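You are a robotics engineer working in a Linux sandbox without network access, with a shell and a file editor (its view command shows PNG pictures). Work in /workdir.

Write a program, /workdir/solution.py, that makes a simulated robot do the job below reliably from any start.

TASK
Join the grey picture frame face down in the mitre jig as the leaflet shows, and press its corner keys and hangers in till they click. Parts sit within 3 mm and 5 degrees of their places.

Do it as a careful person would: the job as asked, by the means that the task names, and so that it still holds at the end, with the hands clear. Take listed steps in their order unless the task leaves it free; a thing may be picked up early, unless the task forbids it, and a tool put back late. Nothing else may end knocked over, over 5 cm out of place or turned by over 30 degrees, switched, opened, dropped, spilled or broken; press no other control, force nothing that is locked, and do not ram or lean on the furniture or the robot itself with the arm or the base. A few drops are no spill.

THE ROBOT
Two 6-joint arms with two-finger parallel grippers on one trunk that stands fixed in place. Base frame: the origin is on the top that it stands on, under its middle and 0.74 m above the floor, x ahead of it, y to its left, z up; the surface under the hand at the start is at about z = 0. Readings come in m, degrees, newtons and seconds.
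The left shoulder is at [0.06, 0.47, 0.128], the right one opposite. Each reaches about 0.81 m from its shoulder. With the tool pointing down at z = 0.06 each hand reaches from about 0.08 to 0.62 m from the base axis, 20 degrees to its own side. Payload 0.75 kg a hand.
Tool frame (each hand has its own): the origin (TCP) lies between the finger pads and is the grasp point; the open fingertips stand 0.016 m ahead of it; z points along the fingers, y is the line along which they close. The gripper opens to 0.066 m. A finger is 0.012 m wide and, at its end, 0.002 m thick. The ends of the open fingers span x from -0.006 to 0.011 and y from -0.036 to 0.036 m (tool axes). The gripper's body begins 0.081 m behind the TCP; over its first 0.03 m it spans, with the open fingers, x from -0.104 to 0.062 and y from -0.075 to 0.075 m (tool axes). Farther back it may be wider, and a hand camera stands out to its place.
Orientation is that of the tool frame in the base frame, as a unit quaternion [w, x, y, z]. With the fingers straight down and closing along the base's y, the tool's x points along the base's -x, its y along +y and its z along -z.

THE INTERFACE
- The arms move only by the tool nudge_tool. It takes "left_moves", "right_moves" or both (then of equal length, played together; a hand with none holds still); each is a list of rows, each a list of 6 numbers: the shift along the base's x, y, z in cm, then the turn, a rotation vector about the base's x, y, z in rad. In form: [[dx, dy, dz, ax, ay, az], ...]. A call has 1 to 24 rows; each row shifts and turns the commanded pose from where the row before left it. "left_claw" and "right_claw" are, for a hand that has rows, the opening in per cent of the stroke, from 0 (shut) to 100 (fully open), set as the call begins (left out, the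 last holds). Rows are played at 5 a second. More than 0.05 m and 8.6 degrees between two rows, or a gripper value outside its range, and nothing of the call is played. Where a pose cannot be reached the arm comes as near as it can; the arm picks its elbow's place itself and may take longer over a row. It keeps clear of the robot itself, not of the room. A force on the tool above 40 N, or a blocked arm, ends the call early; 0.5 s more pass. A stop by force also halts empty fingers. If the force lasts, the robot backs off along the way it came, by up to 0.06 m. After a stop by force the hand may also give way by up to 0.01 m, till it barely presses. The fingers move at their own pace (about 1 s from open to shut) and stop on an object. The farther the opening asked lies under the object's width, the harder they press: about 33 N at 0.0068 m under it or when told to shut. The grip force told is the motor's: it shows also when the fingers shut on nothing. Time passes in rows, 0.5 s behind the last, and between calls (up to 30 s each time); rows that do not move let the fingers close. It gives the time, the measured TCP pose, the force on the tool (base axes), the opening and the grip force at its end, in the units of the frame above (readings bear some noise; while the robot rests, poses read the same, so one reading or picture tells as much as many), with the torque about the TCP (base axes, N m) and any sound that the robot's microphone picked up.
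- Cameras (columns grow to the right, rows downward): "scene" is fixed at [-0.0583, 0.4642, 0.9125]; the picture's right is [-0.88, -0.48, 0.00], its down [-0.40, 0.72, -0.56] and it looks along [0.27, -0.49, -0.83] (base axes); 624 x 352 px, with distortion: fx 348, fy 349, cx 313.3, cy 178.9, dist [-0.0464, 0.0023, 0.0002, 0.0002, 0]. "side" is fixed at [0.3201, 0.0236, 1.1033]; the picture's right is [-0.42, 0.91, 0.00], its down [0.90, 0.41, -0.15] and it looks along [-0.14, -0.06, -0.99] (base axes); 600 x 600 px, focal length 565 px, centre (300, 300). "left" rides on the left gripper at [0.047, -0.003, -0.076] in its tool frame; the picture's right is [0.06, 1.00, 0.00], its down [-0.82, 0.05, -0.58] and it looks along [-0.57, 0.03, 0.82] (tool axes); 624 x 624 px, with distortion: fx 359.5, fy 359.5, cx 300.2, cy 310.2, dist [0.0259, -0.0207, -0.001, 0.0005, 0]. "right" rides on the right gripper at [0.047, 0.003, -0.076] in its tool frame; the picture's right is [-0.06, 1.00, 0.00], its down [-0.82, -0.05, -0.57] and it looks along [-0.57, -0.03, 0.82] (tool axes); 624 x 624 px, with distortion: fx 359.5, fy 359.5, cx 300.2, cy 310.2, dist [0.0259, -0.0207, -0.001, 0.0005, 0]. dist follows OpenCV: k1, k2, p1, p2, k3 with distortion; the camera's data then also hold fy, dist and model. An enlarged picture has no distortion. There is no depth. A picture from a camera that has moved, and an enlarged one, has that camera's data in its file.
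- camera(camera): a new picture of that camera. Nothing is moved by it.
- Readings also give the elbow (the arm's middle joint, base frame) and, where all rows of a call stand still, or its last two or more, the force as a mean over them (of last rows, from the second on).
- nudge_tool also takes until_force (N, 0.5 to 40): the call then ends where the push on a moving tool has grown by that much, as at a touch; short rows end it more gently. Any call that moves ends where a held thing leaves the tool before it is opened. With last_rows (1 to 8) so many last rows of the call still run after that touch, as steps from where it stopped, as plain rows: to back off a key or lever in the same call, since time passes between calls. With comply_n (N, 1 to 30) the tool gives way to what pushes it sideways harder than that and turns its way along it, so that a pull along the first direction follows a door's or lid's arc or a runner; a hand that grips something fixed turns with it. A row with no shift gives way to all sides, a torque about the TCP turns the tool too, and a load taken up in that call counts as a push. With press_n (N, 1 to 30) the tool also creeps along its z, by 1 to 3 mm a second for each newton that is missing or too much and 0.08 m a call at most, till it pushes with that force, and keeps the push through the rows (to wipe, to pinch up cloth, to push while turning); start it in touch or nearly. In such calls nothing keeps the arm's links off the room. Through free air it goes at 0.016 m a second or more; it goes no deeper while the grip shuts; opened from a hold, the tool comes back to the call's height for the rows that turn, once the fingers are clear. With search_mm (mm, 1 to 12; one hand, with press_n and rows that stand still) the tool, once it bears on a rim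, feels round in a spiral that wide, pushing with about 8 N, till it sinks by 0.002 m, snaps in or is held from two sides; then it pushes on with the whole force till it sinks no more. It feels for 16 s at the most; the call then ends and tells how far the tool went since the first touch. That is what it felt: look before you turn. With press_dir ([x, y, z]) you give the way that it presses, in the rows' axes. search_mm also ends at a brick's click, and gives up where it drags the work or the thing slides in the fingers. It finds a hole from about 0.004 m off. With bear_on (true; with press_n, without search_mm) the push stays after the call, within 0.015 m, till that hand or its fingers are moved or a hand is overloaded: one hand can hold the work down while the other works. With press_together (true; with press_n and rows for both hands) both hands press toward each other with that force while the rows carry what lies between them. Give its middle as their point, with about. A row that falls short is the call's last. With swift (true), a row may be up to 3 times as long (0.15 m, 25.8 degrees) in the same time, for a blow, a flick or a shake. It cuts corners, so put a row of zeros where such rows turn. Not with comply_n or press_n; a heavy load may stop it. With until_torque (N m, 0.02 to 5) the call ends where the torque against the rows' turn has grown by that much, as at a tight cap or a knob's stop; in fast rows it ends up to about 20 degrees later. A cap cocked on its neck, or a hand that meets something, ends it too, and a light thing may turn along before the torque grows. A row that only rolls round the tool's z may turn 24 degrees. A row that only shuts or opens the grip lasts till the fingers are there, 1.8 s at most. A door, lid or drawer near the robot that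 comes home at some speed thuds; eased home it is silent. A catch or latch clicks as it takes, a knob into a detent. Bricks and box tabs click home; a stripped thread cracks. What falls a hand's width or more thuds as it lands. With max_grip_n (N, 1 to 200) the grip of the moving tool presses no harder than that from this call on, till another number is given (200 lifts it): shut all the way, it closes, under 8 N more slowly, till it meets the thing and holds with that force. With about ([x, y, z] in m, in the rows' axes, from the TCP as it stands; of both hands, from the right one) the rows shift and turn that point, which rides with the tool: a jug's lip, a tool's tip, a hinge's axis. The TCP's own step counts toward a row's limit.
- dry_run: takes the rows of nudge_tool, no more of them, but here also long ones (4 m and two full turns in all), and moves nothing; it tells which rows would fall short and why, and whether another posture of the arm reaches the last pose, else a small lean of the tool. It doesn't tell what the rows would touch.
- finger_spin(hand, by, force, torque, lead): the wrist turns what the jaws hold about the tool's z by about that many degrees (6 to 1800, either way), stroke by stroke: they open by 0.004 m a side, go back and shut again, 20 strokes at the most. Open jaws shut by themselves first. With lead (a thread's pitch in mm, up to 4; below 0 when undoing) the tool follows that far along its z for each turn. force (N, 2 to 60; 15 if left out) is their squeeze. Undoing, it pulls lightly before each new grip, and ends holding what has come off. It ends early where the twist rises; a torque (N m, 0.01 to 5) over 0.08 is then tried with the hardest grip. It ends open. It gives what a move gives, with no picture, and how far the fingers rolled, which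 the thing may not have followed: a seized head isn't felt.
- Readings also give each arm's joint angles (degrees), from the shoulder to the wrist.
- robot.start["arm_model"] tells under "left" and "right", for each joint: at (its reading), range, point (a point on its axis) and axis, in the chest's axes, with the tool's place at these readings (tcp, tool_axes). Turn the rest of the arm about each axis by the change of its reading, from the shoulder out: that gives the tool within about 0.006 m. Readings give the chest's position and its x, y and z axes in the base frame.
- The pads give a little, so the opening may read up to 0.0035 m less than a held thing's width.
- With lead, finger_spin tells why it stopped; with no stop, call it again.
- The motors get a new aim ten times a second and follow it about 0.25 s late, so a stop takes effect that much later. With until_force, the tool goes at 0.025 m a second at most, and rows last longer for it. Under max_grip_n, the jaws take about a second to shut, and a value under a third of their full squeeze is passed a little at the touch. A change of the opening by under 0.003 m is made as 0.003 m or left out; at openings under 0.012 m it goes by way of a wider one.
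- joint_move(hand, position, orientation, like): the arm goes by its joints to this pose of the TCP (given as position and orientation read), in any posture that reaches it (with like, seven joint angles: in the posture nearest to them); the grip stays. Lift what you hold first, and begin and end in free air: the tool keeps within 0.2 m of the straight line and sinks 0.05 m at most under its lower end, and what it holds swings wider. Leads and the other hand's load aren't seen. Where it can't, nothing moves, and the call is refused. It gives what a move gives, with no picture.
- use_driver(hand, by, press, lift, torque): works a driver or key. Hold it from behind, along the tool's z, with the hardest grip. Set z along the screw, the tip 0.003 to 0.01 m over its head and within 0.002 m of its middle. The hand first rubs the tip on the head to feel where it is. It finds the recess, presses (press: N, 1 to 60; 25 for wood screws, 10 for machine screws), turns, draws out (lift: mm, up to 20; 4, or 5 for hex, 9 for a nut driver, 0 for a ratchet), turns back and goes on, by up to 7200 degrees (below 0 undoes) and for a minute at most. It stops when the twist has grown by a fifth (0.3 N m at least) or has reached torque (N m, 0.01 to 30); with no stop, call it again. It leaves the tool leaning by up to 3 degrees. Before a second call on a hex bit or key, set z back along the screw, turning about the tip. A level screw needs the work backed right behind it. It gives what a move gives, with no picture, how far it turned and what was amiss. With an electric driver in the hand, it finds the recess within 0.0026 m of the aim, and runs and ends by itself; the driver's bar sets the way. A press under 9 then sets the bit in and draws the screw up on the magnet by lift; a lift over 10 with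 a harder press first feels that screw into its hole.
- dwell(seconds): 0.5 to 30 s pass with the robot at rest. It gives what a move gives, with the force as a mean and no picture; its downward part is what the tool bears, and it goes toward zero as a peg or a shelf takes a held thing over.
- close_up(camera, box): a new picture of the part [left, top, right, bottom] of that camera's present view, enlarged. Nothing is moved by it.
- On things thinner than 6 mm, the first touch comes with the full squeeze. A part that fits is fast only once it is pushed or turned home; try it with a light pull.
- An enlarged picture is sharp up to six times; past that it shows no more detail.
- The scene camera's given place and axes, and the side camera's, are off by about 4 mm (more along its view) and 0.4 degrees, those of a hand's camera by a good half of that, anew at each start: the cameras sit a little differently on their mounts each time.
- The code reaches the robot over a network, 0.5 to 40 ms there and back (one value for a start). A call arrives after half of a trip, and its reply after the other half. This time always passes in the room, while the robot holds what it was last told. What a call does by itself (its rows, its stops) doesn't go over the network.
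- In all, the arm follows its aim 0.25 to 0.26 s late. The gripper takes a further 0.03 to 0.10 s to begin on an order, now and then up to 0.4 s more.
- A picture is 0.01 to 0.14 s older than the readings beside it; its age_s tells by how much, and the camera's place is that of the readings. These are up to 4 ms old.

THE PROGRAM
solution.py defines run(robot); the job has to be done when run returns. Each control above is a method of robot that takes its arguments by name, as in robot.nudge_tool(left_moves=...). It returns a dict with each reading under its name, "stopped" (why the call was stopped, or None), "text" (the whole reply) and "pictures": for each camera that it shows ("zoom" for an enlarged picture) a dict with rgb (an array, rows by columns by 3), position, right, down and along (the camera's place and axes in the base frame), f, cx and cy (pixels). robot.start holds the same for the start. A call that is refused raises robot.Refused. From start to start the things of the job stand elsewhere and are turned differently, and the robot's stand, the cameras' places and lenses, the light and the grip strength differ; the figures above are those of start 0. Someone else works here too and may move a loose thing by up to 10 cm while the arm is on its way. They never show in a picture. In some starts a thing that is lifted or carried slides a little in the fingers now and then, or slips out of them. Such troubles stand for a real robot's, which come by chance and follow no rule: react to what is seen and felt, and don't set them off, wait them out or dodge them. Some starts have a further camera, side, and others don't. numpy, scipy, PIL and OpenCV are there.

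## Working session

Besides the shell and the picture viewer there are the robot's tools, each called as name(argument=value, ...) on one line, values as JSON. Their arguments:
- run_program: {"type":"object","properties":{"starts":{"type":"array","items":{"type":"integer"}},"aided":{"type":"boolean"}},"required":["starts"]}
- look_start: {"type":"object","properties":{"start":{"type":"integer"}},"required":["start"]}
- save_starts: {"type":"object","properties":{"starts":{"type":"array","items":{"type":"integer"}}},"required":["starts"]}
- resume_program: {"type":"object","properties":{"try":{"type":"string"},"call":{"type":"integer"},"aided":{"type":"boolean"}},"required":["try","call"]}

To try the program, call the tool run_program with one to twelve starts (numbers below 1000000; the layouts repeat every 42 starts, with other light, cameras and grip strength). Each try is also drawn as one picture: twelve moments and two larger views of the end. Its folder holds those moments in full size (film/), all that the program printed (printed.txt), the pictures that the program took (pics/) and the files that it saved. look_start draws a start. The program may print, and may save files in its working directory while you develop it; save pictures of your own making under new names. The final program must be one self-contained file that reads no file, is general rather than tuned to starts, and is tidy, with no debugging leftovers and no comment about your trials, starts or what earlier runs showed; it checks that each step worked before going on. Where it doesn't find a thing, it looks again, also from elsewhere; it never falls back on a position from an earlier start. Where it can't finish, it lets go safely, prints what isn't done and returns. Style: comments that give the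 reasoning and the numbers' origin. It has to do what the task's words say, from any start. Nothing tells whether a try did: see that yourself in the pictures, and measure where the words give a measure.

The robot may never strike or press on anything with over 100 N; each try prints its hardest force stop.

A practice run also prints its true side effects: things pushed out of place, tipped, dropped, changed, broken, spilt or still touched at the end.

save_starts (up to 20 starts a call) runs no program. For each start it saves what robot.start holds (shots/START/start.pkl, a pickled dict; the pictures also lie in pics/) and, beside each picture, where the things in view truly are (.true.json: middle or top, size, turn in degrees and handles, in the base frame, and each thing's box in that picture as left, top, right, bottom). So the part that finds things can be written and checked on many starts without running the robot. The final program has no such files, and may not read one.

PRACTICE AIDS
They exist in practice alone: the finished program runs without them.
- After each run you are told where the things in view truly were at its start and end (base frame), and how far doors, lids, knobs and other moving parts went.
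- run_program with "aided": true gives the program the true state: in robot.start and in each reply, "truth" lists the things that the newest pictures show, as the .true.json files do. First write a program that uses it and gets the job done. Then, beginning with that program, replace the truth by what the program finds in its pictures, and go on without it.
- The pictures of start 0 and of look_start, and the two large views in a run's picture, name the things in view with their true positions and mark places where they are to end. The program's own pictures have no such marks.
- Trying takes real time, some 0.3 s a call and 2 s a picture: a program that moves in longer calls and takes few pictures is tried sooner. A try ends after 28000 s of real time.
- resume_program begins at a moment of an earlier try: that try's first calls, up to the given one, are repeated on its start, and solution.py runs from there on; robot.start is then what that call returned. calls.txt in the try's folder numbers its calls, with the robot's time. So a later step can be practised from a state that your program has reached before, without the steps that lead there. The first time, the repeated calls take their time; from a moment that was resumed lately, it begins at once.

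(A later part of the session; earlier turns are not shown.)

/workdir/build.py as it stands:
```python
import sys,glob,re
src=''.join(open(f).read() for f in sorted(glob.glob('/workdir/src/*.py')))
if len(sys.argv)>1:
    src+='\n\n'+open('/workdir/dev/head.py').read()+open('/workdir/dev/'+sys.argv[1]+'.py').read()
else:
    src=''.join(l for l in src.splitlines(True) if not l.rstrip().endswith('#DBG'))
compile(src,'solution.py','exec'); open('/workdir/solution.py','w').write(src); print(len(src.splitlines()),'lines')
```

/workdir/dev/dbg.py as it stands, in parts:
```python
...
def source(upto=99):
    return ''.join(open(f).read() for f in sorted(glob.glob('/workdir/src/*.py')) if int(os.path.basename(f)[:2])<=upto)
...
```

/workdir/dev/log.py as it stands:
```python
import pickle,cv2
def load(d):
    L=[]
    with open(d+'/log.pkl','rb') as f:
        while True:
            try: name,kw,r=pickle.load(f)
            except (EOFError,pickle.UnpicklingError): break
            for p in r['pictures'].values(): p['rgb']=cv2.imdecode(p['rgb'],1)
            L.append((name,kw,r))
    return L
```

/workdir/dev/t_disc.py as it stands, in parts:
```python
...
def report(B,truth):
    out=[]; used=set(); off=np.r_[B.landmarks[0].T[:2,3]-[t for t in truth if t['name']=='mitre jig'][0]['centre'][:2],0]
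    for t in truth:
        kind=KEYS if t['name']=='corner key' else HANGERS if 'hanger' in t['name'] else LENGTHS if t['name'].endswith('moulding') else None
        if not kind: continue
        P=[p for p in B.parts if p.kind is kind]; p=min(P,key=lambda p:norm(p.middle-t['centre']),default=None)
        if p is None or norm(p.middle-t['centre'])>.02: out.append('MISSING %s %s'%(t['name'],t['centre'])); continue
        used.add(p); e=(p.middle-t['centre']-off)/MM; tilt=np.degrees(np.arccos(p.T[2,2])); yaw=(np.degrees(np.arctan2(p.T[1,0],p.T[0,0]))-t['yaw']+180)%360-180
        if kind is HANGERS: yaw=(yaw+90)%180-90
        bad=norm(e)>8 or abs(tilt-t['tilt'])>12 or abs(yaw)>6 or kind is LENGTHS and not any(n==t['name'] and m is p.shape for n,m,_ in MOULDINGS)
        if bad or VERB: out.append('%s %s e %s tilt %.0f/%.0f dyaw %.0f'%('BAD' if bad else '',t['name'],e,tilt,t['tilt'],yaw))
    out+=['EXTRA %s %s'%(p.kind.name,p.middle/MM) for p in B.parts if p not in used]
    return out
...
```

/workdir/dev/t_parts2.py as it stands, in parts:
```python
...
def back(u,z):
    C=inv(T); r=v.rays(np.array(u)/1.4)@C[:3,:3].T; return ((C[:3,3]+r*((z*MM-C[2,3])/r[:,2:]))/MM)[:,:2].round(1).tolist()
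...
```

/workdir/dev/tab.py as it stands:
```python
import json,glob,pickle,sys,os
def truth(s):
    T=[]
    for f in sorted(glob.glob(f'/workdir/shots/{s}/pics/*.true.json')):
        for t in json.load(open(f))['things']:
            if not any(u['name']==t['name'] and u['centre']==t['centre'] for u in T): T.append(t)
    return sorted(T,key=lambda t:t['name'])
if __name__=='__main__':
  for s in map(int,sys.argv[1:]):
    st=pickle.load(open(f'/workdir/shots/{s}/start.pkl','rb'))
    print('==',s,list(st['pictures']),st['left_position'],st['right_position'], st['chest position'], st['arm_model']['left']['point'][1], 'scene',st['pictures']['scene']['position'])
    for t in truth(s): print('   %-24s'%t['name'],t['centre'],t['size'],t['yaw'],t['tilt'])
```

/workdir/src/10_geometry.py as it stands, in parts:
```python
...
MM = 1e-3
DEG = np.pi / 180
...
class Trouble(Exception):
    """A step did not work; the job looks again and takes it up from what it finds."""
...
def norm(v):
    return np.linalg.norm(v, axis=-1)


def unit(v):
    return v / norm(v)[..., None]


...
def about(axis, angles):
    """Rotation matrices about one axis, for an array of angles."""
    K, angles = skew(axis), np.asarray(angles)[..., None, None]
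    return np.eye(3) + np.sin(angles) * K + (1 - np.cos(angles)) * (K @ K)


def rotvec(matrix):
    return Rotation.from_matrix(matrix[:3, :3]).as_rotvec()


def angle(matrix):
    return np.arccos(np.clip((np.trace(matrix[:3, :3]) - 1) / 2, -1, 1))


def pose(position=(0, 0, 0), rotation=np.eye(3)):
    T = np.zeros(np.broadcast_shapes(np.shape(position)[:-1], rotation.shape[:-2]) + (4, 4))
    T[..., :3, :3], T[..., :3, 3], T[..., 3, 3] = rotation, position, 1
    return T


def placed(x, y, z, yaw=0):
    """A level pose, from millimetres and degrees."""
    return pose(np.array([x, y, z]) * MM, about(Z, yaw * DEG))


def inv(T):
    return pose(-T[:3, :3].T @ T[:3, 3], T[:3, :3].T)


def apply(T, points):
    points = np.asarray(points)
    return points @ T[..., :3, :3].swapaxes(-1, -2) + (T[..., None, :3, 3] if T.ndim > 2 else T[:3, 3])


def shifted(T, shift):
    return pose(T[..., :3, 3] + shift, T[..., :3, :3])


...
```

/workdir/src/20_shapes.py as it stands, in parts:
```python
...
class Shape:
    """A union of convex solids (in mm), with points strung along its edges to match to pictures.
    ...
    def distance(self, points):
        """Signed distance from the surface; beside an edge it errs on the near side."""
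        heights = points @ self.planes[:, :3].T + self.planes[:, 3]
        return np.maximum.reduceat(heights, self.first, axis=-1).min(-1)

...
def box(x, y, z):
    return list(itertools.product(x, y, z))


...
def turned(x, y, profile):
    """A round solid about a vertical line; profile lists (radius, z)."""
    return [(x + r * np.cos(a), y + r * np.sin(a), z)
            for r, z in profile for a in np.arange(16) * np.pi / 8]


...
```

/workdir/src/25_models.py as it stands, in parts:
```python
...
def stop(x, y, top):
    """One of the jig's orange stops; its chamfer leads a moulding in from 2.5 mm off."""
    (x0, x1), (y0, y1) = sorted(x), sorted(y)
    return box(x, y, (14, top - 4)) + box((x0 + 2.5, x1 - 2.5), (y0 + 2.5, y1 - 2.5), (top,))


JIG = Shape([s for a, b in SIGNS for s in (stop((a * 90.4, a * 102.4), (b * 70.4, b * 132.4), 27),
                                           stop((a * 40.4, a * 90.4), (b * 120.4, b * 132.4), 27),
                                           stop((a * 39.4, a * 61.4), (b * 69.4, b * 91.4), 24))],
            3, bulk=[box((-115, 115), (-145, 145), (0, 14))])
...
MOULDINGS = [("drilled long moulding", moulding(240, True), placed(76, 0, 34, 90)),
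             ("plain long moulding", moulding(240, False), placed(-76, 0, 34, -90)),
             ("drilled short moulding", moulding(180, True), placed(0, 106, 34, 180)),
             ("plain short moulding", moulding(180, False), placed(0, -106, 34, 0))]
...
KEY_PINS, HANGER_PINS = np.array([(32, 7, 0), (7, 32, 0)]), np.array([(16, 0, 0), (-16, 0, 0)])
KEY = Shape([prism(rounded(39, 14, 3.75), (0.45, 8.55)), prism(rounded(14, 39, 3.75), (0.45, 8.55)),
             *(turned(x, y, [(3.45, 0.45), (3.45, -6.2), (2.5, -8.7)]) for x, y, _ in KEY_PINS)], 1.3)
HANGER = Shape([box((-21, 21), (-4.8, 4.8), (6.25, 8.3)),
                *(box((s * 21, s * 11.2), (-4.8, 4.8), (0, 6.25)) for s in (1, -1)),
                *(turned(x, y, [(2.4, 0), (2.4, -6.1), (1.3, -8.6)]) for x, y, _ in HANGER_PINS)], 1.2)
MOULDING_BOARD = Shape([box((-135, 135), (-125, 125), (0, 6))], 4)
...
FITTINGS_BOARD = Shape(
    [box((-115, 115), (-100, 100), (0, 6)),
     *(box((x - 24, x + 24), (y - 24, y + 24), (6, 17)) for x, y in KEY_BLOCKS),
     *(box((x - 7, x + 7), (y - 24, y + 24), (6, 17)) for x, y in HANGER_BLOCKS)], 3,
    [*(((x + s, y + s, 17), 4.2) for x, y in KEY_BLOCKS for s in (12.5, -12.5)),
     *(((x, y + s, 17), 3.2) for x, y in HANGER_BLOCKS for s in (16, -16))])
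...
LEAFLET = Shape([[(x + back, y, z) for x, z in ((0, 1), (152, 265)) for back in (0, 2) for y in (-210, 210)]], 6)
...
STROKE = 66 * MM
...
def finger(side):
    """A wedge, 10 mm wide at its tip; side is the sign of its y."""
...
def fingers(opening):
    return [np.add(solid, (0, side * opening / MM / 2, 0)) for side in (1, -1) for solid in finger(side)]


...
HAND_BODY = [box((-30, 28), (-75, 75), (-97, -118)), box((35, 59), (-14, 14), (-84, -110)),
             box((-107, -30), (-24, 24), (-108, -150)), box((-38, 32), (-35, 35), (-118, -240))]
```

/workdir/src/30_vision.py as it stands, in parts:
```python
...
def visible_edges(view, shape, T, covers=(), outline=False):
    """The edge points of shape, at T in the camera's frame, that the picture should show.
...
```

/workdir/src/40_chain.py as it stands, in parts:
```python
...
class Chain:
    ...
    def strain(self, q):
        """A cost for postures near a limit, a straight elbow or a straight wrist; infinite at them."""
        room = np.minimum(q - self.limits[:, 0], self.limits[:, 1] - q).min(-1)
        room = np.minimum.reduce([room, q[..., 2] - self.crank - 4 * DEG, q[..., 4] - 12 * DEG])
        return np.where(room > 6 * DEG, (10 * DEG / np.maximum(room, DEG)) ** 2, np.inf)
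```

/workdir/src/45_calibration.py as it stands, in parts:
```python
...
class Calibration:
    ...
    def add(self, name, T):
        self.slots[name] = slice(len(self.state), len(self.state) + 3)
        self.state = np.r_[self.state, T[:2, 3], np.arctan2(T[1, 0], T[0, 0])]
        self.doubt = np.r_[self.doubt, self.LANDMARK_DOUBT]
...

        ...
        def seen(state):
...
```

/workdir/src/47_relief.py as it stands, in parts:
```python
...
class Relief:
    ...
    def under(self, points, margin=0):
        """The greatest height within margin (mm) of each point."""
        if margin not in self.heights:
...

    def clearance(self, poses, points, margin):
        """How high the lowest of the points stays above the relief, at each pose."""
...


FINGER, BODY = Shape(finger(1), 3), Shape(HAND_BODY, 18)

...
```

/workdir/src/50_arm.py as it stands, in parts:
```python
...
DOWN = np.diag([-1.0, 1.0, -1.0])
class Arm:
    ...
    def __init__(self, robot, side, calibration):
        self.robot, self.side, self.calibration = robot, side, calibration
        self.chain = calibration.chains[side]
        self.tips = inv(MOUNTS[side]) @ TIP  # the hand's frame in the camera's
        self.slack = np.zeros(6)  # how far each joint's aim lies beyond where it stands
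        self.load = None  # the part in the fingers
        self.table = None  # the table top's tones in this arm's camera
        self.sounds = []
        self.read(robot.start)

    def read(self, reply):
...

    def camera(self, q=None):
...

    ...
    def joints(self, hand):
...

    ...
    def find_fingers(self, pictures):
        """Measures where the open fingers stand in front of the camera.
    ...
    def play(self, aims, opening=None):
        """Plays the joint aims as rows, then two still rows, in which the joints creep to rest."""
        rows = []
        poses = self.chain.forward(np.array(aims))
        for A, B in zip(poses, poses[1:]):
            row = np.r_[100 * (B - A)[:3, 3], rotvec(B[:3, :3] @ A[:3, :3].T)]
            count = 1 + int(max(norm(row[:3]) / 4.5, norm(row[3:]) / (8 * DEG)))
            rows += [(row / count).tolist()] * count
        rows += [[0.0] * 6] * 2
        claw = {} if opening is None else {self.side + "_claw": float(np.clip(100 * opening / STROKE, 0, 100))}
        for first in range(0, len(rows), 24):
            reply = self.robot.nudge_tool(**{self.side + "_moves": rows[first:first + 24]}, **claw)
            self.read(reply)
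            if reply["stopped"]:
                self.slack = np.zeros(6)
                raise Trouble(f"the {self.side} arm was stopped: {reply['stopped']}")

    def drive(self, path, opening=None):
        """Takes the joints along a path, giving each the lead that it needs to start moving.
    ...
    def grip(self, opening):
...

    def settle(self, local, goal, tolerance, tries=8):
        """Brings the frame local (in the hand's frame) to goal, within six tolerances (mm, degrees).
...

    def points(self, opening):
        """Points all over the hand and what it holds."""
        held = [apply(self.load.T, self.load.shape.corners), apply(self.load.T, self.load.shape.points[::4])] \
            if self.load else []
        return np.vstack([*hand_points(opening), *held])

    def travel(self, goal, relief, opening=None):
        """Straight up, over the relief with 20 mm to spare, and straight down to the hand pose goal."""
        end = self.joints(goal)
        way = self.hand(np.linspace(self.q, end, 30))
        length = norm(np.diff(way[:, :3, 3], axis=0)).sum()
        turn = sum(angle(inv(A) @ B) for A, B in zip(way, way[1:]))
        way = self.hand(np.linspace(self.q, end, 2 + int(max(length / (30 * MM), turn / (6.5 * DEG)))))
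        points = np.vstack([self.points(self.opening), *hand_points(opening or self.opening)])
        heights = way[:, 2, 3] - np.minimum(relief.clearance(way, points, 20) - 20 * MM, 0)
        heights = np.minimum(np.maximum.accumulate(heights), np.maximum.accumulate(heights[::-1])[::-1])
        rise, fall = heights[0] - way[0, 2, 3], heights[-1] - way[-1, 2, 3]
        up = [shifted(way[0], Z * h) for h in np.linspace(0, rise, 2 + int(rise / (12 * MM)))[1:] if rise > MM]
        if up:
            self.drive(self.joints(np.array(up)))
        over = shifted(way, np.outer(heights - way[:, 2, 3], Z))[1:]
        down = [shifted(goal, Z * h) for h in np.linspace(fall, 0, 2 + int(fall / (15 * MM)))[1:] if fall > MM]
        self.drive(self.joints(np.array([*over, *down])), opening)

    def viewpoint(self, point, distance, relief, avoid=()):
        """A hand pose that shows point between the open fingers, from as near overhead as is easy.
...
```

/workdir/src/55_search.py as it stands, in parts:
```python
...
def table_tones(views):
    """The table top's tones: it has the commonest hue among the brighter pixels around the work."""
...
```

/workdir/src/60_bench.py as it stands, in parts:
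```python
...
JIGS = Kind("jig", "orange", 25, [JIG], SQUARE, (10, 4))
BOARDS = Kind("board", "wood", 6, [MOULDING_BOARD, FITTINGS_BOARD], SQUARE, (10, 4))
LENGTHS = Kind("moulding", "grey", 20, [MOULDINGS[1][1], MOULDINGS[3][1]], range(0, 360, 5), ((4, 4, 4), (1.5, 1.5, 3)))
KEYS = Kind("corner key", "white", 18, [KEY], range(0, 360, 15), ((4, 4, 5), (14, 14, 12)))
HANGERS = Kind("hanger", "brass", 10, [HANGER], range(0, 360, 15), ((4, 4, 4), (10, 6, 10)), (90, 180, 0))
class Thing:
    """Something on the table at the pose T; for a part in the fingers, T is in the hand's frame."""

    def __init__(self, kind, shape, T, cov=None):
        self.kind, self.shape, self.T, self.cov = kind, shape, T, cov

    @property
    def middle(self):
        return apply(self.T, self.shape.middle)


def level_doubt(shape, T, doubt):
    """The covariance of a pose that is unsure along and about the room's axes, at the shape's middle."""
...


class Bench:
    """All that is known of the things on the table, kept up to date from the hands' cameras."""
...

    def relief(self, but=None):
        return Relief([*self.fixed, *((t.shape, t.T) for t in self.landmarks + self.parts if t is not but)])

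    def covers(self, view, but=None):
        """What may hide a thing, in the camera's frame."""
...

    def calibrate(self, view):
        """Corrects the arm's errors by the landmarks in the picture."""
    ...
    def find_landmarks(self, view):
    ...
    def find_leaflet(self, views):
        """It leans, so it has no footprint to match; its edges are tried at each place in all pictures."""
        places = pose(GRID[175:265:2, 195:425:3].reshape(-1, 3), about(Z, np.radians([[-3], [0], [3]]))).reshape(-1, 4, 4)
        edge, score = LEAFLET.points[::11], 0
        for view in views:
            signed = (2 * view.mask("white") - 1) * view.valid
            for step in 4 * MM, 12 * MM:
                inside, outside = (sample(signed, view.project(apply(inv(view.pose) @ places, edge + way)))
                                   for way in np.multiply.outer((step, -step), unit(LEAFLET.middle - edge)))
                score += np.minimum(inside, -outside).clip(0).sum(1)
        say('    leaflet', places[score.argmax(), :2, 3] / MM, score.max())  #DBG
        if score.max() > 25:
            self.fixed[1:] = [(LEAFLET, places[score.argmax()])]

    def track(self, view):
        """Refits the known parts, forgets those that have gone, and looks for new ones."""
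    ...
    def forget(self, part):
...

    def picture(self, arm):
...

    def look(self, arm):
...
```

```bash
cd /workdir; python - <<'E'
p='/workdir/src/47_relief.py'; s=open(p).read()
a=s.index('FINGER, BODY =')
s=s[:a]+'''WEDGE, BODY = Shape(finger(1)[:1], 3), Shape(HAND_BODY, 22)


def hand_points(opening):
    """Points on the hand's edges: those on the fingers' wedges, closest near the tips, and the rest."""
    near = WEDGE.points[:, 2] > -14 * MM
    tips, rest = (np.vstack(points) + Y * opening / 2 for points in (
        (WEDGE.corners, WEDGE.points[near], WEDGE.points[~near][::3]), (np.multiply(finger(1)[1], MM),)))
    return np.vstack([tips, tips * [1, -1, 1]]), np.vstack([rest, rest * [1, -1, 1], BODY.corners, BODY.points])
'''
open(p,'w').write(s)

p='/workdir/src/50_arm.py'; s=open(p).read()
s=s.replace('''        self.sounds = []
''','''        self.clicked = False
''')
s=s.replace('''            self.read(reply)
            if reply["stopped"]:''','''            self.read(reply)
            self.clicked |= "click" in reply["text"]
            hear(reply)  #DBG
            if reply["stopped"]:''')
s=s.replace('''    def points(self, opening):''','''    def lift(self, height):
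        steps = np.linspace(0, height, 2 + int(height / (10 * MM)))[1:]
        self.drive(self.joints(shifted(self.hand(), np.outer(steps, Z))))

    def press(self):
        """Pushes straight down till it clicks. The soft arm gives 1.3 N for each mm that its aim
        lies below it, so 24 mm are some 30 N: more than a push fit takes, and short of the force stop."""
        self.clicked, start = False, self.hand()
        self.drive([self.joints(shifted(start, -3 * MM * Z))])
        rest = self.q + self.slack
        down = self.joints(shifted(self.hand(), -MM * Z)) - self.joints(self.hand())
        lead = 0
        while not self.clicked and lead - (start - self.hand())[2, 3] / MM < 21:
            self.play([rest + lead * down, rest + (lead + 4) * down])
            lead += 4
            say('      press', lead, (self.hand() - start)[:3, 3] / MM, self.force, self.clicked)  #DBG
        self.play([rest + lead * down, self.q])
        self.slack = np.zeros(6)

    def points(self, opening):''')
s=s.replace('''        up = [shifted(way[0], Z * h) for h in np.linspace(0, rise, 2 + int(rise / (12 * MM)))[1:] if rise > MM]
        if up:
            self.drive(self.joints(np.array(up)))
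''','''        if rise > MM:
            self.lift(rise)
''')
open(p,'w').write(s)
E
cat > src/70_planning.py <<'E'


# ----------------------------------------------------------------------------- choosing grasps

def holds(places, leans):
    """Hand poses at places whose y is the line of closing: leaning about that line, either way round."""
    return np.array([place @ pose(rotation=about(Y, lean * DEG) @ about(Z, turn) @ DOWN)
                     for place in places for lean in leans for turn in (0, np.pi)])


# For each kind: the width between the jaws, and the hand's poses in the part's frame.
# A moulding is taken low enough to catch the lip of its rebate, a key across either arm, and a
# hanger by its ends: one that lies on its side comes upright as the hand leans the other way.
GRASPS = {LENGTHS: (28 * MM, holds([placed(x, 0, -13) for x in (0, -20, 20, -50, 50)], range(-30, 31, 15))),
          KEYS: (14 * MM, holds([placed(28, 7, 3.5), placed(7, 28, 3.5, 90)], range(-30, 31, 15))),
          HANGERS: (42 * MM, holds([placed(0, 0, 4.2, 90)], range(0, 360, 5)))}
# A fitting is pressed with a fingertip over each pin: the opening for that, and the hand's poses.
PRESSES = {KEYS: (33.5 * MM, holds([placed(19.5, 19.5, 9, 45)], range(-20, 21, 10))),
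           HANGERS: (30.5 * MM, holds([placed(0, 0, 8.3, 90)], range(-20, 21, 10)))}
# How much wider than the part the jaws open: by choice, and where there is little room.
WIDE, NARROW = 16 * MM, 8 * MM


def effort(bench, relief, hands, opening):
    """For each arm and hand pose, a cost for leaning, for a strained posture and for little room."""
    slant = np.arccos(np.clip(-hands[:, 2, 2], -1, 1))
    cost = np.full((len(bench.arms), len(hands)), np.inf)
    upright = slant < 56 * DEG
    cost[:, upright] = [2 * arm.chain.strain(arm.joints(hands[upright])) for arm in bench.arms]
    cost += (slant / (35 * DEG)) ** 2
    tips, rest = hand_points(opening)
    possible = np.flatnonzero(np.isfinite(cost).any(0))
    for index in np.array_split(possible, 1 + len(possible) // 2000):
        # A fingertip that may brush something is a poor choice, but sometimes the only one.
        for margin, penalty in (6, 0.6), (2, 3), (0, 12):
            cost[:, index] += penalty * np.clip(-relief.clearance(hands[index], tips, margin) / (2 * MM), 0, 1)
        # Level with the leaflet and behind it stand low things that have nothing to do with the job.
        points = apply(hands[index], rest)
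        below = np.maximum(relief.under(points, 8), 25 * MM * (points[..., 0] > bench.fixed[-1][1][0, 3]))
        room = (points[..., 2] - below).min(-1)
        cost[:, index] += np.where(room > 4 * MM, (8 * MM / np.maximum(room, MM)) ** 2, np.inf)
    return cost


def resting_places(bench, relief, kind, shape):
    """Level, free places round the jig where a part can be put down to be taken anew."""
    spots = apply(bench.jig.T, np.multiply(box(range(-160, 81, 40), range(-340, 341, 40), [0]), MM))
    for roll, yaw in itertools.product((90, -90) if kind is HANGERS else (0,), range(0, 360, 30)):
        R = about(X, roll * DEG)
        corners = (shape.corners - shape.middle) @ R.T
        x, y = (np.linspace(-half, half, 2 + int(half / (4 * MM))) for half in corners.max(0)[:2] + 10 * MM)
        heights = relief.under(spots[:, None] + np.array(box(x, y, [0])) @ about(Z, yaw * DEG).T, 4)
        level = np.ptp(heights, axis=1) < 0.5 * MM
        R = about(Z, yaw * DEG) @ R
        yield from pose(spots[level] + np.outer(heights[level, 0] - corners[:, 2].min(), Z) - R @ shape.middle, R)


class Route:
    """The easiest way for a part to one of the goals: directly, or put down in between for another
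    grasp or for the other arm."""

    RELAY = 4  # the cost of one more pick and place

    def __init__(self, bench, kind, shape, goals):
        self.bench, (self.width, self.grasps) = bench, GRASPS[kind]
        self.relief = bench.relief()
        self.places = np.array([*goals, *resting_places(bench, self.relief, kind, shape)])
        table = effort(bench, self.relief, (self.places[:, None] @ self.grasps).reshape(-1, 4, 4), self.width + NARROW)
        table = table.reshape(len(bench.arms), len(self.places), -1)
        # A long part held off its middle swings, and so does one held by a leaning hand.
        self.hold = (kind is LENGTHS) * (self.grasps[:, 0, 3] / (35 * MM)) ** 2
        self.left = np.where(np.arange(len(self.places)) < len(goals), 0, np.inf)
        for _ in range(4):
            self.onward = (table + self.left[:, None]).min(1) + self.hold
            self.left = np.minimum(self.left, (table + self.onward[:, None]).min((0, 2)) + self.RELAY)

    def start(self, part, failed, chosen=None):
        """The cost of the whole way, and the numbers of the arm, the grasp and the opening to begin with.

        It shuns hand poses that have failed, and stays with what was chosen unless that is clearly worse."""
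        hands, relief = part.T @ self.grasps, self.bench.relief(but=part)
        cost = np.stack([effort(self.bench, relief, hands, self.width + room) + self.onward + extra
                         for room, extra in ((WIDE, 0), (NARROW, 1.2))], -1)
        for hand in failed:
            cost += 5 * np.exp(-(norm((hands - hand)[:, :3, 3]) / 0.015) ** 2
                               - (norm((hands - hand)[:, :3, 0]) / 0.4) ** 2)[:, None]
        if chosen:
            cost[chosen] -= 1
        return cost.min(), np.unravel_index(cost.argmin(), cost.shape)

    def end(self, arm):
        """The number of the place to which the part goes, held as it now is."""
        cost = effort(self.bench, self.relief, self.places @ inv(arm.load.T), self.width + NARROW)
        cost = cost[self.bench.arms.index(arm)] + self.left
        if not np.isfinite(cost.min()):
            raise Trouble(f"there is no place for the {arm.load.kind.name} as it is held")
        return cost.argmin()
E
cat > src/80_job.py <<'E'


# ----------------------------------------------------------------------------- the job

class Seat:
    """Where a part belongs: its poses in the jig's frame (two if it fits either way round)."""

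    def __init__(self, name, kind, shape, places, pins=()):
        self.name, self.kind, self.shape, self.places = name, kind, shape, places
        self.pins = np.reshape(pins, (-1, 3)) * MM
        self.home = False


# Tolerances for settling a frame: along its x, y, z in mm, and about them in degrees.
ROUGH, FINE, GUIDED = np.array([(1.5, 1.5, 2.5, 1.5, 1.5, 1.2), (0.5, 0.5, 1, 0.8, 0.8, 0.6), (2, 2, 1.2, 3, 3, 2)])
HAND = np.eye(4)


class Job:
    # Points to look at, for the left arm; the right arm takes their mirror images.
    SURVEY = (0.29, 0), (0.36, 0.17), (0.22, 0.25), (0.33, 0.38)

    def __init__(self, robot):
        self.bench = Bench(robot)
        self.parked, self.cameras, self.failed = set(), [], []
        # The leaflet's steps in their order: four mouldings, then the keys, then the hangers.
        corners = ("near right", -1, -1), ("far right", 1, -1), ("far left", 1, 1), ("near left", -1, 1)
        self.steps = [
            *([Seat(name, LENGTHS, shape, [place])] for name, shape, place in MOULDINGS),
            [Seat(name + " corner key", KEYS, KEY, [placed(86 * a, 116 * b, 34, 90 * k)], KEY_PINS)
             for k, (name, a, b) in enumerate(corners)],
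            [Seat(name + " hanger", HANGERS, HANGER, [placed(x, y, 34, yaw + turn) for turn in (0, 180)], HANGER_PINS)
             for name, x, y, yaw in (("far", 79, 0, 90), ("left", 0, 109, 0))]]

    # ------------------------------------------------------------------------- looking around

    def park(self, arm):
        if arm not in self.parked:
            arm.travel(pose((0.27, 0.5 * np.sign(arm.chain.shoulder[1]), 0.2), DOWN), self.bench.relief())
            self.parked.add(arm)

    def go(self, arm, hand, opening=None):
        """Travels with one arm, once the other is out of the way."""
        for other in self.bench.arms:
            if other is not arm:
                self.park(other)
        self.parked.discard(arm)
        arm.travel(hand, self.bench.relief(), opening)

    def face(self, point, distance=0.34, arms=None):
        """Brings the better placed arm to where it sees the point, from a side not tried lately."""
        relief = self.bench.relief()
        (hand, cost), arm = min(((arm.viewpoint(point, distance, relief, self.cameras[-8:]), arm)
                                 for arm in arms or self.bench.arms), key=lambda way: way[0][1])
        if not np.isfinite(cost):
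            raise Trouble("no camera can be brought over that place")
        self.go(arm, hand, STROKE)
        self.cameras.append(arm.camera())
        return arm

    def survey(self):
        """Finds the jig, the boards, the leaflet and the parts, and measures the arms against them."""
        bench, views = self.bench, []
        for arm in bench.arms:
            pictures, own = [], []
            for x, y in self.SURVEY:
                self.face(np.array([x, y * np.sign(arm.chain.shoulder[1]), 0]), arms=[arm])
                pictures.append(bench.picture(arm))
                own.append(arm.view(pictures[-1]))
            arm.table = table_tones(own)
            arm.find_fingers(pictures)
            for view in own:
                view.table = arm.table
                bench.calibrate(view)
                bench.find_landmarks(view)
            views += own
        # The first corrections were large, so the pictures are gone through again from nearer the truth.
        bench.calibration.forget()
        for view in views:
            bench.calibrate(view)
        bench.find_leaflet(views)
        for view in views:
            bench.track(view)
            debug(bench, view)  #DBG

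    def loose(self, shape):
        seated = [self.occupant(seat) for step in self.steps for seat in step]
        return [part for part in self.bench.parts if part.shape is shape and part not in seated]

    def find(self, kind, shape):
        """The loose parts of a shape. It first follows up what was glimpsed, so that the neighbours are
        known too, and searches the whole table if there is none."""
        bench = self.bench
        sweep = [np.array([x, y, 0]) for y in np.arange(-0.45, 0.46, 0.15) for x in (0.2, 0.38)]
        for _ in range(2 * len(sweep)):
            known = [part for part in bench.parts if part.kind is kind]
            hints = [hint for hint in bench.hints if hint.kind is kind and len(known) < (2 if kind is HANGERS else 4)
                     and min(norm(hint.middle - arm.chain.shoulder) for arm in bench.arms) < 0.62
                     and all(part.shape.distance(apply(inv(part.T), hint.middle)) > 10 * MM for part in known)]
            if hints:
                point = max(hints, key=lambda hint: hint.fit.score + hint.fit.match).middle
                bench.hints = [hint for hint in bench.hints if hint.kind is not kind or norm(hint.middle - point) > 0.03]
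            elif self.loose(shape):
                break
            else:
                point = max(sweep, key=lambda p: min(norm((p - camera[:3, 3])[:2]) for camera in self.cameras[-14:])
                            + 0.2 * p[1] * (1 if kind is LENGTHS else -1))
                sweep = [p for p in sweep if p is not point] or sweep
            say('  hunt', kind.name, point / MM, len(hints))  #DBG
            bench.look(self.face(point, 0.34 if kind is LENGTHS else 0.28))
        if not self.loose(shape):
            raise Trouble(f"no {kind.name} that is needed can be found")
        return self.loose(shape)

    # ------------------------------------------------------------------------- where the parts belong

    def goal(self, seat, near):
        """The seat's pose that is nearest to near; a fitting's is set by the holes as they were last seen."""
        T = min((self.bench.jig.T @ place for place in seat.places), key=lambda T: angle(inv(T) @ near))
        holes = [apply(part.T, part.shape.holes) for part in self.bench.parts]
        if len(seat.pins) and holes:
            pins, holes = apply(T, seat.pins), np.vstack(holes)
            if len(holes):
                holes = holes[norm(holes - pins[:, None]).argmin(1)]
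                if norm(holes - pins).max() < 4 * MM:
                    turn = np.cross(unit(pins[1] - pins[0]), unit(holes[1] - holes[0]))[2]
                    T = pose(holes.mean(0), about(Z, turn)) @ pose(-pins.mean(0)) @ T
        return T

    def offset(self, seat, T):
        """How far (mm) a part at T is to the side of its seat and above it, and how far (degrees) turned."""
        goal = self.goal(seat, T)
        away = (apply(T, seat.shape.middle) - apply(goal, seat.shape.middle)) / MM
        return norm(away[:2]), away[2], angle(inv(goal) @ T) / DEG

    def sits(self, seat, T):
        """Whether a moulding lies in its place, or a fitting has both pins at least started in their holes."""
        aside, above, turn = self.offset(seat, T)
        return aside < 2.5 and (abs(above) < 3 and turn < 4 if seat.kind is LENGTHS else above < 6.5 and turn < 12)

    def occupant(self, seat):
        return next((part for part in self.bench.parts if part.shape is seat.shape and self.sits(seat, part.T)), None)

    def unfinished(self):
        """The seats that are still open, step by step."""
        steps = [[seat for seat in step if not (self.occupant(seat) and (seat.home or seat.kind is LENGTHS))]
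                 for step in self.steps]
        return [step for step in steps if step]

    # ------------------------------------------------------------------------- handling

    def watch(self, arm, part):
        """Looks, and makes sure that the part is where the hand is going."""
        view = self.bench.look(arm)
        if part.view is not view:
            if part in self.bench.parts:
                self.bench.forget(part)
            raise Trouble(f"the {part.kind.name} is not where it was")

    def pick(self, part, route):
        bench, chosen = self.bench, None
        for _ in range(3):
            cost, choice = route.start(part, self.failed, chosen)
            say('  pick', part.kind.name, part.middle / MM, 'cost %.1f' % cost, *choice)  #DBG
            if not np.isfinite(cost):
                bench.forget(part)
                raise Trouble(f"no hand can take the {part.kind.name} as it lies")
            if choice == chosen:
                break
            chosen = choice
            arm, grasp, opening = bench.arms[choice[0]], route.grasps[choice[1]], route.width + (WIDE, NARROW)[choice[2]]
            self.go(arm, shifted(part.T @ grasp, 40 * MM * Z), opening)
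            self.watch(arm, part)
        arm.settle(HAND, shifted(part.T @ grasp, 18 * MM * Z), ROUGH)
        self.watch(arm, part)
        self.failed.append(part.T @ grasp)
        error = arm.settle(HAND, part.T @ grasp, ROUGH * [1, 0.7, 0.4, 1, 1, 1], 4)
        if norm(error[:3]) > 3:
            raise Trouble(f"the fingers don't get down beside the {part.kind.name}")
        arm.grip(0)
        say('  gripped %.1f' % (arm.opening / MM))  #DBG
        # The pads give, so the opening may read 3.5 mm under the width.
        if not -4.5 * MM < arm.opening - route.width < 2 * MM:
            arm.grip(opening)
            raise Trouble(f"the fingers did not close on the {part.kind.name}")
        self.failed.pop()
        bench.parts.remove(part)
        part.T, arm.load = inv(grasp), part
        arm.lift(25 * MM)
        self.check(arm)
        return arm

    def check(self, arm):
        """Looks at the part in the fingers."""
        if arm.opening < GRASPS[arm.load.kind][0] - 5 * MM:
            raise Trouble(f"the {arm.load.kind.name} has slipped out")
        self.bench.look(arm)

    def release(self, arm):
        part, arm.load = arm.load, None
        part.T = arm.hand() @ part.T
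        part.cov = level_doubt(part.shape, part.T, (2, 2) if part.kind is LENGTHS else (3, 12))
        self.bench.parts.append(part)
        arm.grip(GRASPS[part.kind][0] + NARROW + 2 * MM)
        arm.lift(35 * MM)
        self.watch(arm, part)

    def lower(self, arm, T, height, tolerance, tries=8):
        """Settles the part's middle at so many mm over where it is at T."""
        middle = pose(arm.load.shape.middle, T[:3, :3].T @ about(Z, np.arctan2(T[1, 0], T[0, 0])))
        return arm.settle(arm.load.T @ middle, shifted(T @ middle, height * MM * Z), tolerance, tries)

    def put_down(self, arm, T):
        self.lower(arm, T, 10, 2 * ROUGH)
        self.lower(arm, T, 0.5, GUIDED, 3)
        self.release(arm)

    def lay(self, arm, seat, T):
        """Lays a moulding in the jig. A short one comes down a little outside of its place, so that it
        passes the mitres of the long ones; the stops' chamfers then lead it in."""
        outward = -T[:3, 1] * MM * (seat.shape.radius < 0.1)
        self.lower(arm, shifted(T, 2.5 * outward), 23, ROUGH * 0.7)
        self.check(arm)
        self.lower(arm, shifted(T, 2.5 * outward), 16, ROUGH * 0.6, 4)
        self.lower(arm, T, 8, GUIDED, 2)
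        self.lower(arm, T, -0.5, GUIDED, 3)
        self.check(arm)
        say('  laid', np.array(self.offset(seat, arm.hand() @ arm.load.T)))  #DBG
        if not self.sits(seat, arm.hand() @ arm.load.T):
            raise Trouble(f"the {seat.name} does not go down in the jig")
        self.release(arm)

    def insert(self, arm, seat, T):
        """Starts a fitting's pins in their holes, far enough for it to stay there."""
        for _ in range(3):
            self.lower(arm, self.goal(seat, T), 12, FINE * 1.5)
            self.check(arm)
            self.lower(arm, self.goal(seat, T), 10.5, FINE)
            self.lower(arm, self.goal(seat, T), 3, GUIDED, 2)
            self.check(arm)
            say('  inserted', np.array(self.offset(seat, arm.hand() @ arm.load.T)))  #DBG
            if self.sits(seat, arm.hand() @ arm.load.T):
                return self.release(arm)
            arm.lift(8 * MM)
            self.check(arm)
        raise Trouble(f"the {seat.name} does not find its holes")

    def press(self, seat):
        bench, part = self.bench, self.occupant(seat)
        opening, presses = PRESSES[seat.kind]
        cost = effort(bench, bench.relief(but=part), part.T @ presses, opening)
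        side, index = np.unravel_index(cost.argmin(), cost.shape)
        arm = bench.arms[side]
        say('  press', seat.name, arm.side, index, '%.1f' % cost.min())  #DBG
        self.go(arm, shifted(part.T @ presses[index], 25 * MM * Z), opening)
        self.watch(arm, part)
        above = self.offset(seat, part.T)[1]
        arm.settle(HAND, shifted(self.goal(seat, part.T) @ presses[index], (above + 2) * MM * Z), ROUGH * 0.6)
        arm.press()
        seat.home = arm.clicked
        arm.lift(30 * MM)
        part.cov = part.cov + level_doubt(part.shape, part.T, (3, 5))
        self.watch(arm, part)
        say('  pressed', seat.home, np.array(self.offset(seat, part.T)))  #DBG
        if not seat.home:
            raise Trouble(f"the {seat.name} did not click")

    def advance(self, seats):
        """Takes the step one move further: presses a fitting that is started, or moves a part on."""
        bench, kind, shape = self.bench, seats[0].kind, seats[0].shape
        arm = next((arm for arm in bench.arms if arm.load), None)
        started = [seat for seat in seats if self.occupant(seat)]
        if started and not arm:
            return self.press(started[0])
        if arm and arm.load.shape is not shape:
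            kind, shape, seats = arm.load.kind, arm.load.shape, []
        parts = [] if arm else self.find(kind, shape)
        goals = [(seat, bench.jig.T @ place) for seat in seats if seat not in started for place in seat.places]
        route = Route(bench, kind, shape, [T for _, T in goals])
        if not arm:
            arm = self.pick(min(parts, key=lambda part: route.start(part, self.failed)[0]), route)
            route.relief = bench.relief()
        index = route.end(arm)
        T = route.places[index]
        say('  to', goals[index][0].name if index < len(goals) else 'rest', T[:3, 3] / MM, rotvec(T) / DEG, 'left %.1f' % route.left[index], len(route.places))  #DBG
        self.go(arm, shifted(T, (32 if kind is LENGTHS else 24) * MM * Z) @ inv(arm.load.T))
        self.check(arm)
        if index >= len(goals):
            self.put_down(arm, T)
        elif kind is LENGTHS:
            self.lay(arm, *goals[index])
        else:
            self.insert(arm, *goals[index])

    def recover(self):
        for arm in self.bench.arms:
            if arm.load and arm.opening < GRASPS[arm.load.kind][0] - 5 * MM:
                arm.load.T = arm.hand() @ arm.load.T
                arm.load.T[2, 3] = 20 * MM
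                self.bench.hints.append(arm.load)
                arm.load = None
            if arm.hand()[2, 3] < 70 * MM:
                arm.lift(25 * MM)

    def work(self):
        self.survey()
        troubles = 0
        while self.unfinished() and troubles < 6:
            try:
                stage(self)  #DBG
                self.advance(self.unfinished()[0])
            except Trouble as trouble:
                print("Trying again:", trouble)
                say('TROUBLE', trouble)  #DBG
                troubles += 1
                self.recover()
        for arm in self.bench.arms:
            self.park(arm)
        print("left:", [seat.name for step in self.unfinished() for seat in step])
E
python - <<'E'
p='/workdir/src/60_bench.py'; s=open(p).read()
s=s.replace('''    def relief(self, but=None):''','''    @property
    def jig(self):
        return next((thing for thing in self.landmarks if thing.kind is JIGS), None)

    def relief(self, but=None):''')
open(p,'w').write(s)
E
cat > dev/head.py <<'E'
import pickle as _pickle, time as _time, os as _os, traceback as _tb
REC=None
def say(*a):
    with open('say.txt','a') as f: print(*a,file=f)
def hear(r):
    k=[x for x in r if 'sound' in x or 'hear' in x or 'microphone' in x]
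    if k or r['stopped']: say('      #%d'%REC.n,{x:r[x] for x in k},r['stopped'])
def stage(job):
    say('== stage #%d t=%.0f wall %.0f'%(REC.n,REC.last['time_s'],_time.time()-REC.t0),[s.name for s in job.unfinished()[0]])
def debug(bench,view):
    im=np.clip(view.rgb[:,:,::-1]*1.25,0,255).astype('u1'); arm=view.arm; back=inv(view.pose); sc=1.5
    im=cv2.resize(im,None,fx=sc,fy=sc,interpolation=cv2.INTER_CUBIC)
    for t in bench.landmarks+bench.parts+[arm.load]*bool(arm.load):
        T=arm.tips@t.T if t is arm.load else back@t.T
        idx,px,n=visible_edges(view,t.shape,T,bench.covers(view,t))
        col=(0,255,0) if t is arm.load else (255,255,0) if t in bench.landmarks else (255,0,255) if getattr(t,'view',None) is view else (0,0,255)
        for u in (px+0.5)*sc-0.5: cv2.circle(im,(int(round(u[0]*16)),int(round(u[1]*16))),9,col,-1,cv2.LINE_AA,4)
    n=getattr(view,'n',REC.n); cv2.putText(im,'%d %s'%(n,arm.side),(4,20),0,0.7,(0,255,255),1)
    _os.makedirs('v',exist_ok=True); k=len(_os.listdir('v')); cv2.imwrite('v/%04d_%03d.jpg'%(n,k),im,[cv2.IMWRITE_JPEG_QUALITY,88])
    say('    picture #%d'%n,arm.side,'tips',arm.hand()[:3,3]/MM)
    tr=REC.truth
    if tr and bench.jig and view.q is arm.q:
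        jig=[t for t in REC.first if t['name']=='mitre jig']
        off=np.r_[bench.jig.T[:2,3]-jig[0]['centre'][:2],0] if jig else np.zeros(3)
        for t in bench.parts+[arm.load]*bool(arm.load):
            T=arm.hand()@t.T if t is arm.load else t.T; m=apply(T,t.shape.middle)-off
            if t is not arm.load and (t.view is not view or norm(m-arm.hand()[:3,3])>.07): continue
            c=[u for u in tr if u['name'].endswith(t.kind.name)]
            if c:
                u=min(c,key=lambda u:norm(m-u['centre'])); yaw=(np.degrees(np.arctan2(T[1,0],T[0,0]))-u['yaw']+90)%180-90
                say('      truth','LOAD' if t is arm.load else '',u['name'],np.array(u['centre'])/MM,u['yaw'],u['tilt'],'err',(m-u['centre'])/MM,'dyaw %.1f tilt %.1f'%(yaw,np.degrees(np.arccos(np.clip(T[2,2],-1,1)))))
class Recorder:
    def __init__(s,robot):
        global REC
        REC=s; s.r=robot; s.start=robot.start; s.Refused=robot.Refused; s.f=open('log.pkl','wb'); s.n=0; s.w('start',{},robot.start); s.last=robot.start; s.first=s.truth=robot.start.get('truth'); s.t0=_time.time()
    def w(s,name,kw,r):
        d=dict(r); d['pictures']={c:dict(p,rgb=cv2.imencode('.png',p['rgb'],[cv2.IMWRITE_PNG_COMPRESSION,1])[1]) for c,p in (r.get('pictures') or {}).items()}
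        _pickle.dump((name,kw,d),s.f); s.f.flush()
    def __getattr__(s,name):
        def call(**kw):
            r=getattr(s.r,name)(**kw); s.n+=1; s.w(name,kw,r)
            if 'time_s' in r: s.last=r
            if r.get('truth'): s.truth=r['truth']
            return r
        return call
np.set_printoptions(precision=1,suppress=True,linewidth=190,floatmode='fixed')
E
cat > dev/e_job.py <<'E'
def run(robot):
    try: Job(Recorder(robot)).work()
    except Exception: say(_tb.format_exc()); print(_tb.format_exc()[-600:])
E
cat > dev/t_plan.py <<'E'
from dbg import *
import log,sys,time
from tab import truth
import pickle
def say(*a): pass
def debug(*a): pass
exec(source(80)); np.set_printoptions(precision=0,suppress=True,linewidth=190,floatmode='fixed',sign=' ')
class R: pass
def world(s):
    r=R(); r.start=pickle.load(open(f'/workdir/shots/{s}/start.pkl','rb')); J=Job(r); B=J.bench
    for t in truth(s):
        n=t['name']; c=np.array(t['centre']); yaw=t['yaw']
        for nm,k,sh in(('mitre jig',JIGS,JIG),('moulding board',BOARDS,MOULDING_BOARD),('fittings board',BOARDS,FITTINGS_BOARD)):
            if n==nm: B.landmarks.append(Thing(k,sh,placed(c[0]*1e3,c[1]*1e3,0,yaw+90)))
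        if 'leaflet' in n: B.fixed[1:]=[(LEAFLET,placed(c[0]*1e3-96.5,c[1]*1e3,0,yaw+90))]
        Rz=about(Z,yaw*DEG); k=None
        if n.endswith('moulding'): k,sh,Rr=LENGTHS,[m for a,m,_ in MOULDINGS if a==n][0],Rz
        if n=='corner key': k,sh,Rr=KEYS,KEY,Rz@about(unit(X-Y),t['tilt']*DEG)
        if 'hanger' in n: k,sh,Rr=HANGERS,HANGER,Rz@about(X,t['tilt']*DEG)
        if k: B.parts.append(Thing(k,sh,pose(c-Rr@sh.middle,Rr)))
    return J
if __name__=='__main__':
  for s in map(int,sys.argv[1:]):
    J=world(s); B=J.bench; out=[]; t0=time.time()
    for it in range(40):
        U=J.unfinished()
        if not U: break
        seats=U[0]; kind,shape=seats[0].kind,seats[0].shape
        st=[x for x in seats if J.occupant(x)]
        if st:
            p=J.occupant(st[0]); o,P=PRESSES[kind]; c=effort(B,B.relief(but=p),p.T@P,o); a,i=np.unravel_index(c.argmin(),c.shape); st[0].home=True; out.append('p%s%.1f'%('LR'[a],c.min())); continue
        parts=J.loose(shape)
        if not parts: out.append('none '+kind.name); [setattr(x,'home',True) for x in seats]; J.steps=[x for x in J.steps if seats[0] not in x]; continue
        goals=[(x,B.jig.T@pl) for x in seats for pl in x.places]; rt=Route(B,kind,shape,[T for _,T in goals])
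        p=min(parts,key=lambda p:rt.start(p,[])[0]); c,(a,g,o)=rt.start(p,[])
        if not np.isfinite(c): out.append('STUCK %s %s'%(kind.name,p.middle/MM)); break
        arm=B.arms[a]; sl=np.degrees(np.arccos(-(p.T@rt.grasps[g])[2,2])); B.parts.remove(p); p.T=inv(rt.grasps[g]); arm.load=p; rt.relief=B.relief(); i=rt.end(arm); arm.load=None; p.T=rt.places[i]; B.parts.append(p)
        out.append('%s%s%s%.1f(%.0f,%.0f)%s'%(kind.name[0].upper(),'LR'[a],'n'*o,c,sl,np.degrees(np.arccos(np.clip(-(p.T@rt.grasps[g])[2,2],-1,1))),'' if i<len(goals) else '>'))
    print(s,'%.0fs'%(time.time()-t0),' '.join(out),flush=True)
E
cd dev; time python t_plan.py 0 1 2 3
```

```text
0 8s ML0.8(15,15) ML0.4(0,0) ML0.3(0,0) ML4.7(0,0)> MR0.3(0,0) CR0.2(0,0) pR0.1 CR0.5(18,0) pR0.1 CR0.7(13,15) pL0.1 CR1.0(13,15) pL0.2 HR3.7(40,50) pR0.3 HR4.8(50,40) pL0.1
1 9s ML0.4(0,0) ML0.3(0,0) ML0.3(0,0) ML0.5(0,0) CR0.3(5,0) pR0.1 CR0.6(13,15) pR0.2 CL1.0(28,0) pL0.1 CR4.8(19,0)> CL0.2(0,0) pL0.1 HR5.6(45,45) pL0.1 HR8.6(6,10)> HL3.9(40,50) pL0.2
2 9s ML0.4(0,0) ML0.3(0,0) ML0.3(0,0) ML0.6(0,0) CR0.2(0,0) pR0.1 CR0.3(0,0) pR0.2 CR1.7(21,30) pL0.1 CR4.5(0,0)> CL0.2(0,0) pL0.1 HR4.2(40,50) pL0.2 HRn10.4(4,5)> HR4.1(45,45) pL0.1
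3 9s ML1.3(15,15) ML0.8(15,15) ML0.3(0,0) ML4.7(0,0)> MR0.3(0,0) CR0.2(0,0) pR0.1 CR0.4(0,0) pR0.1 CR0.6(13,0) pL0.1 CR0.8(13,15) pL0.3 HR6.1(45,45) pL0.2 HRn9.7(5,5)> HR3.8(40,50) pR0.2
real	0m35.086s
user	0m34.054s
sys	0m0.649s
```

```bash
cd /workdir; python build.py e_job; cd dev; (python t_plan.py $(seq 4 41) > plan.txt 2>&1 &)
```

```text
1562 lines
```

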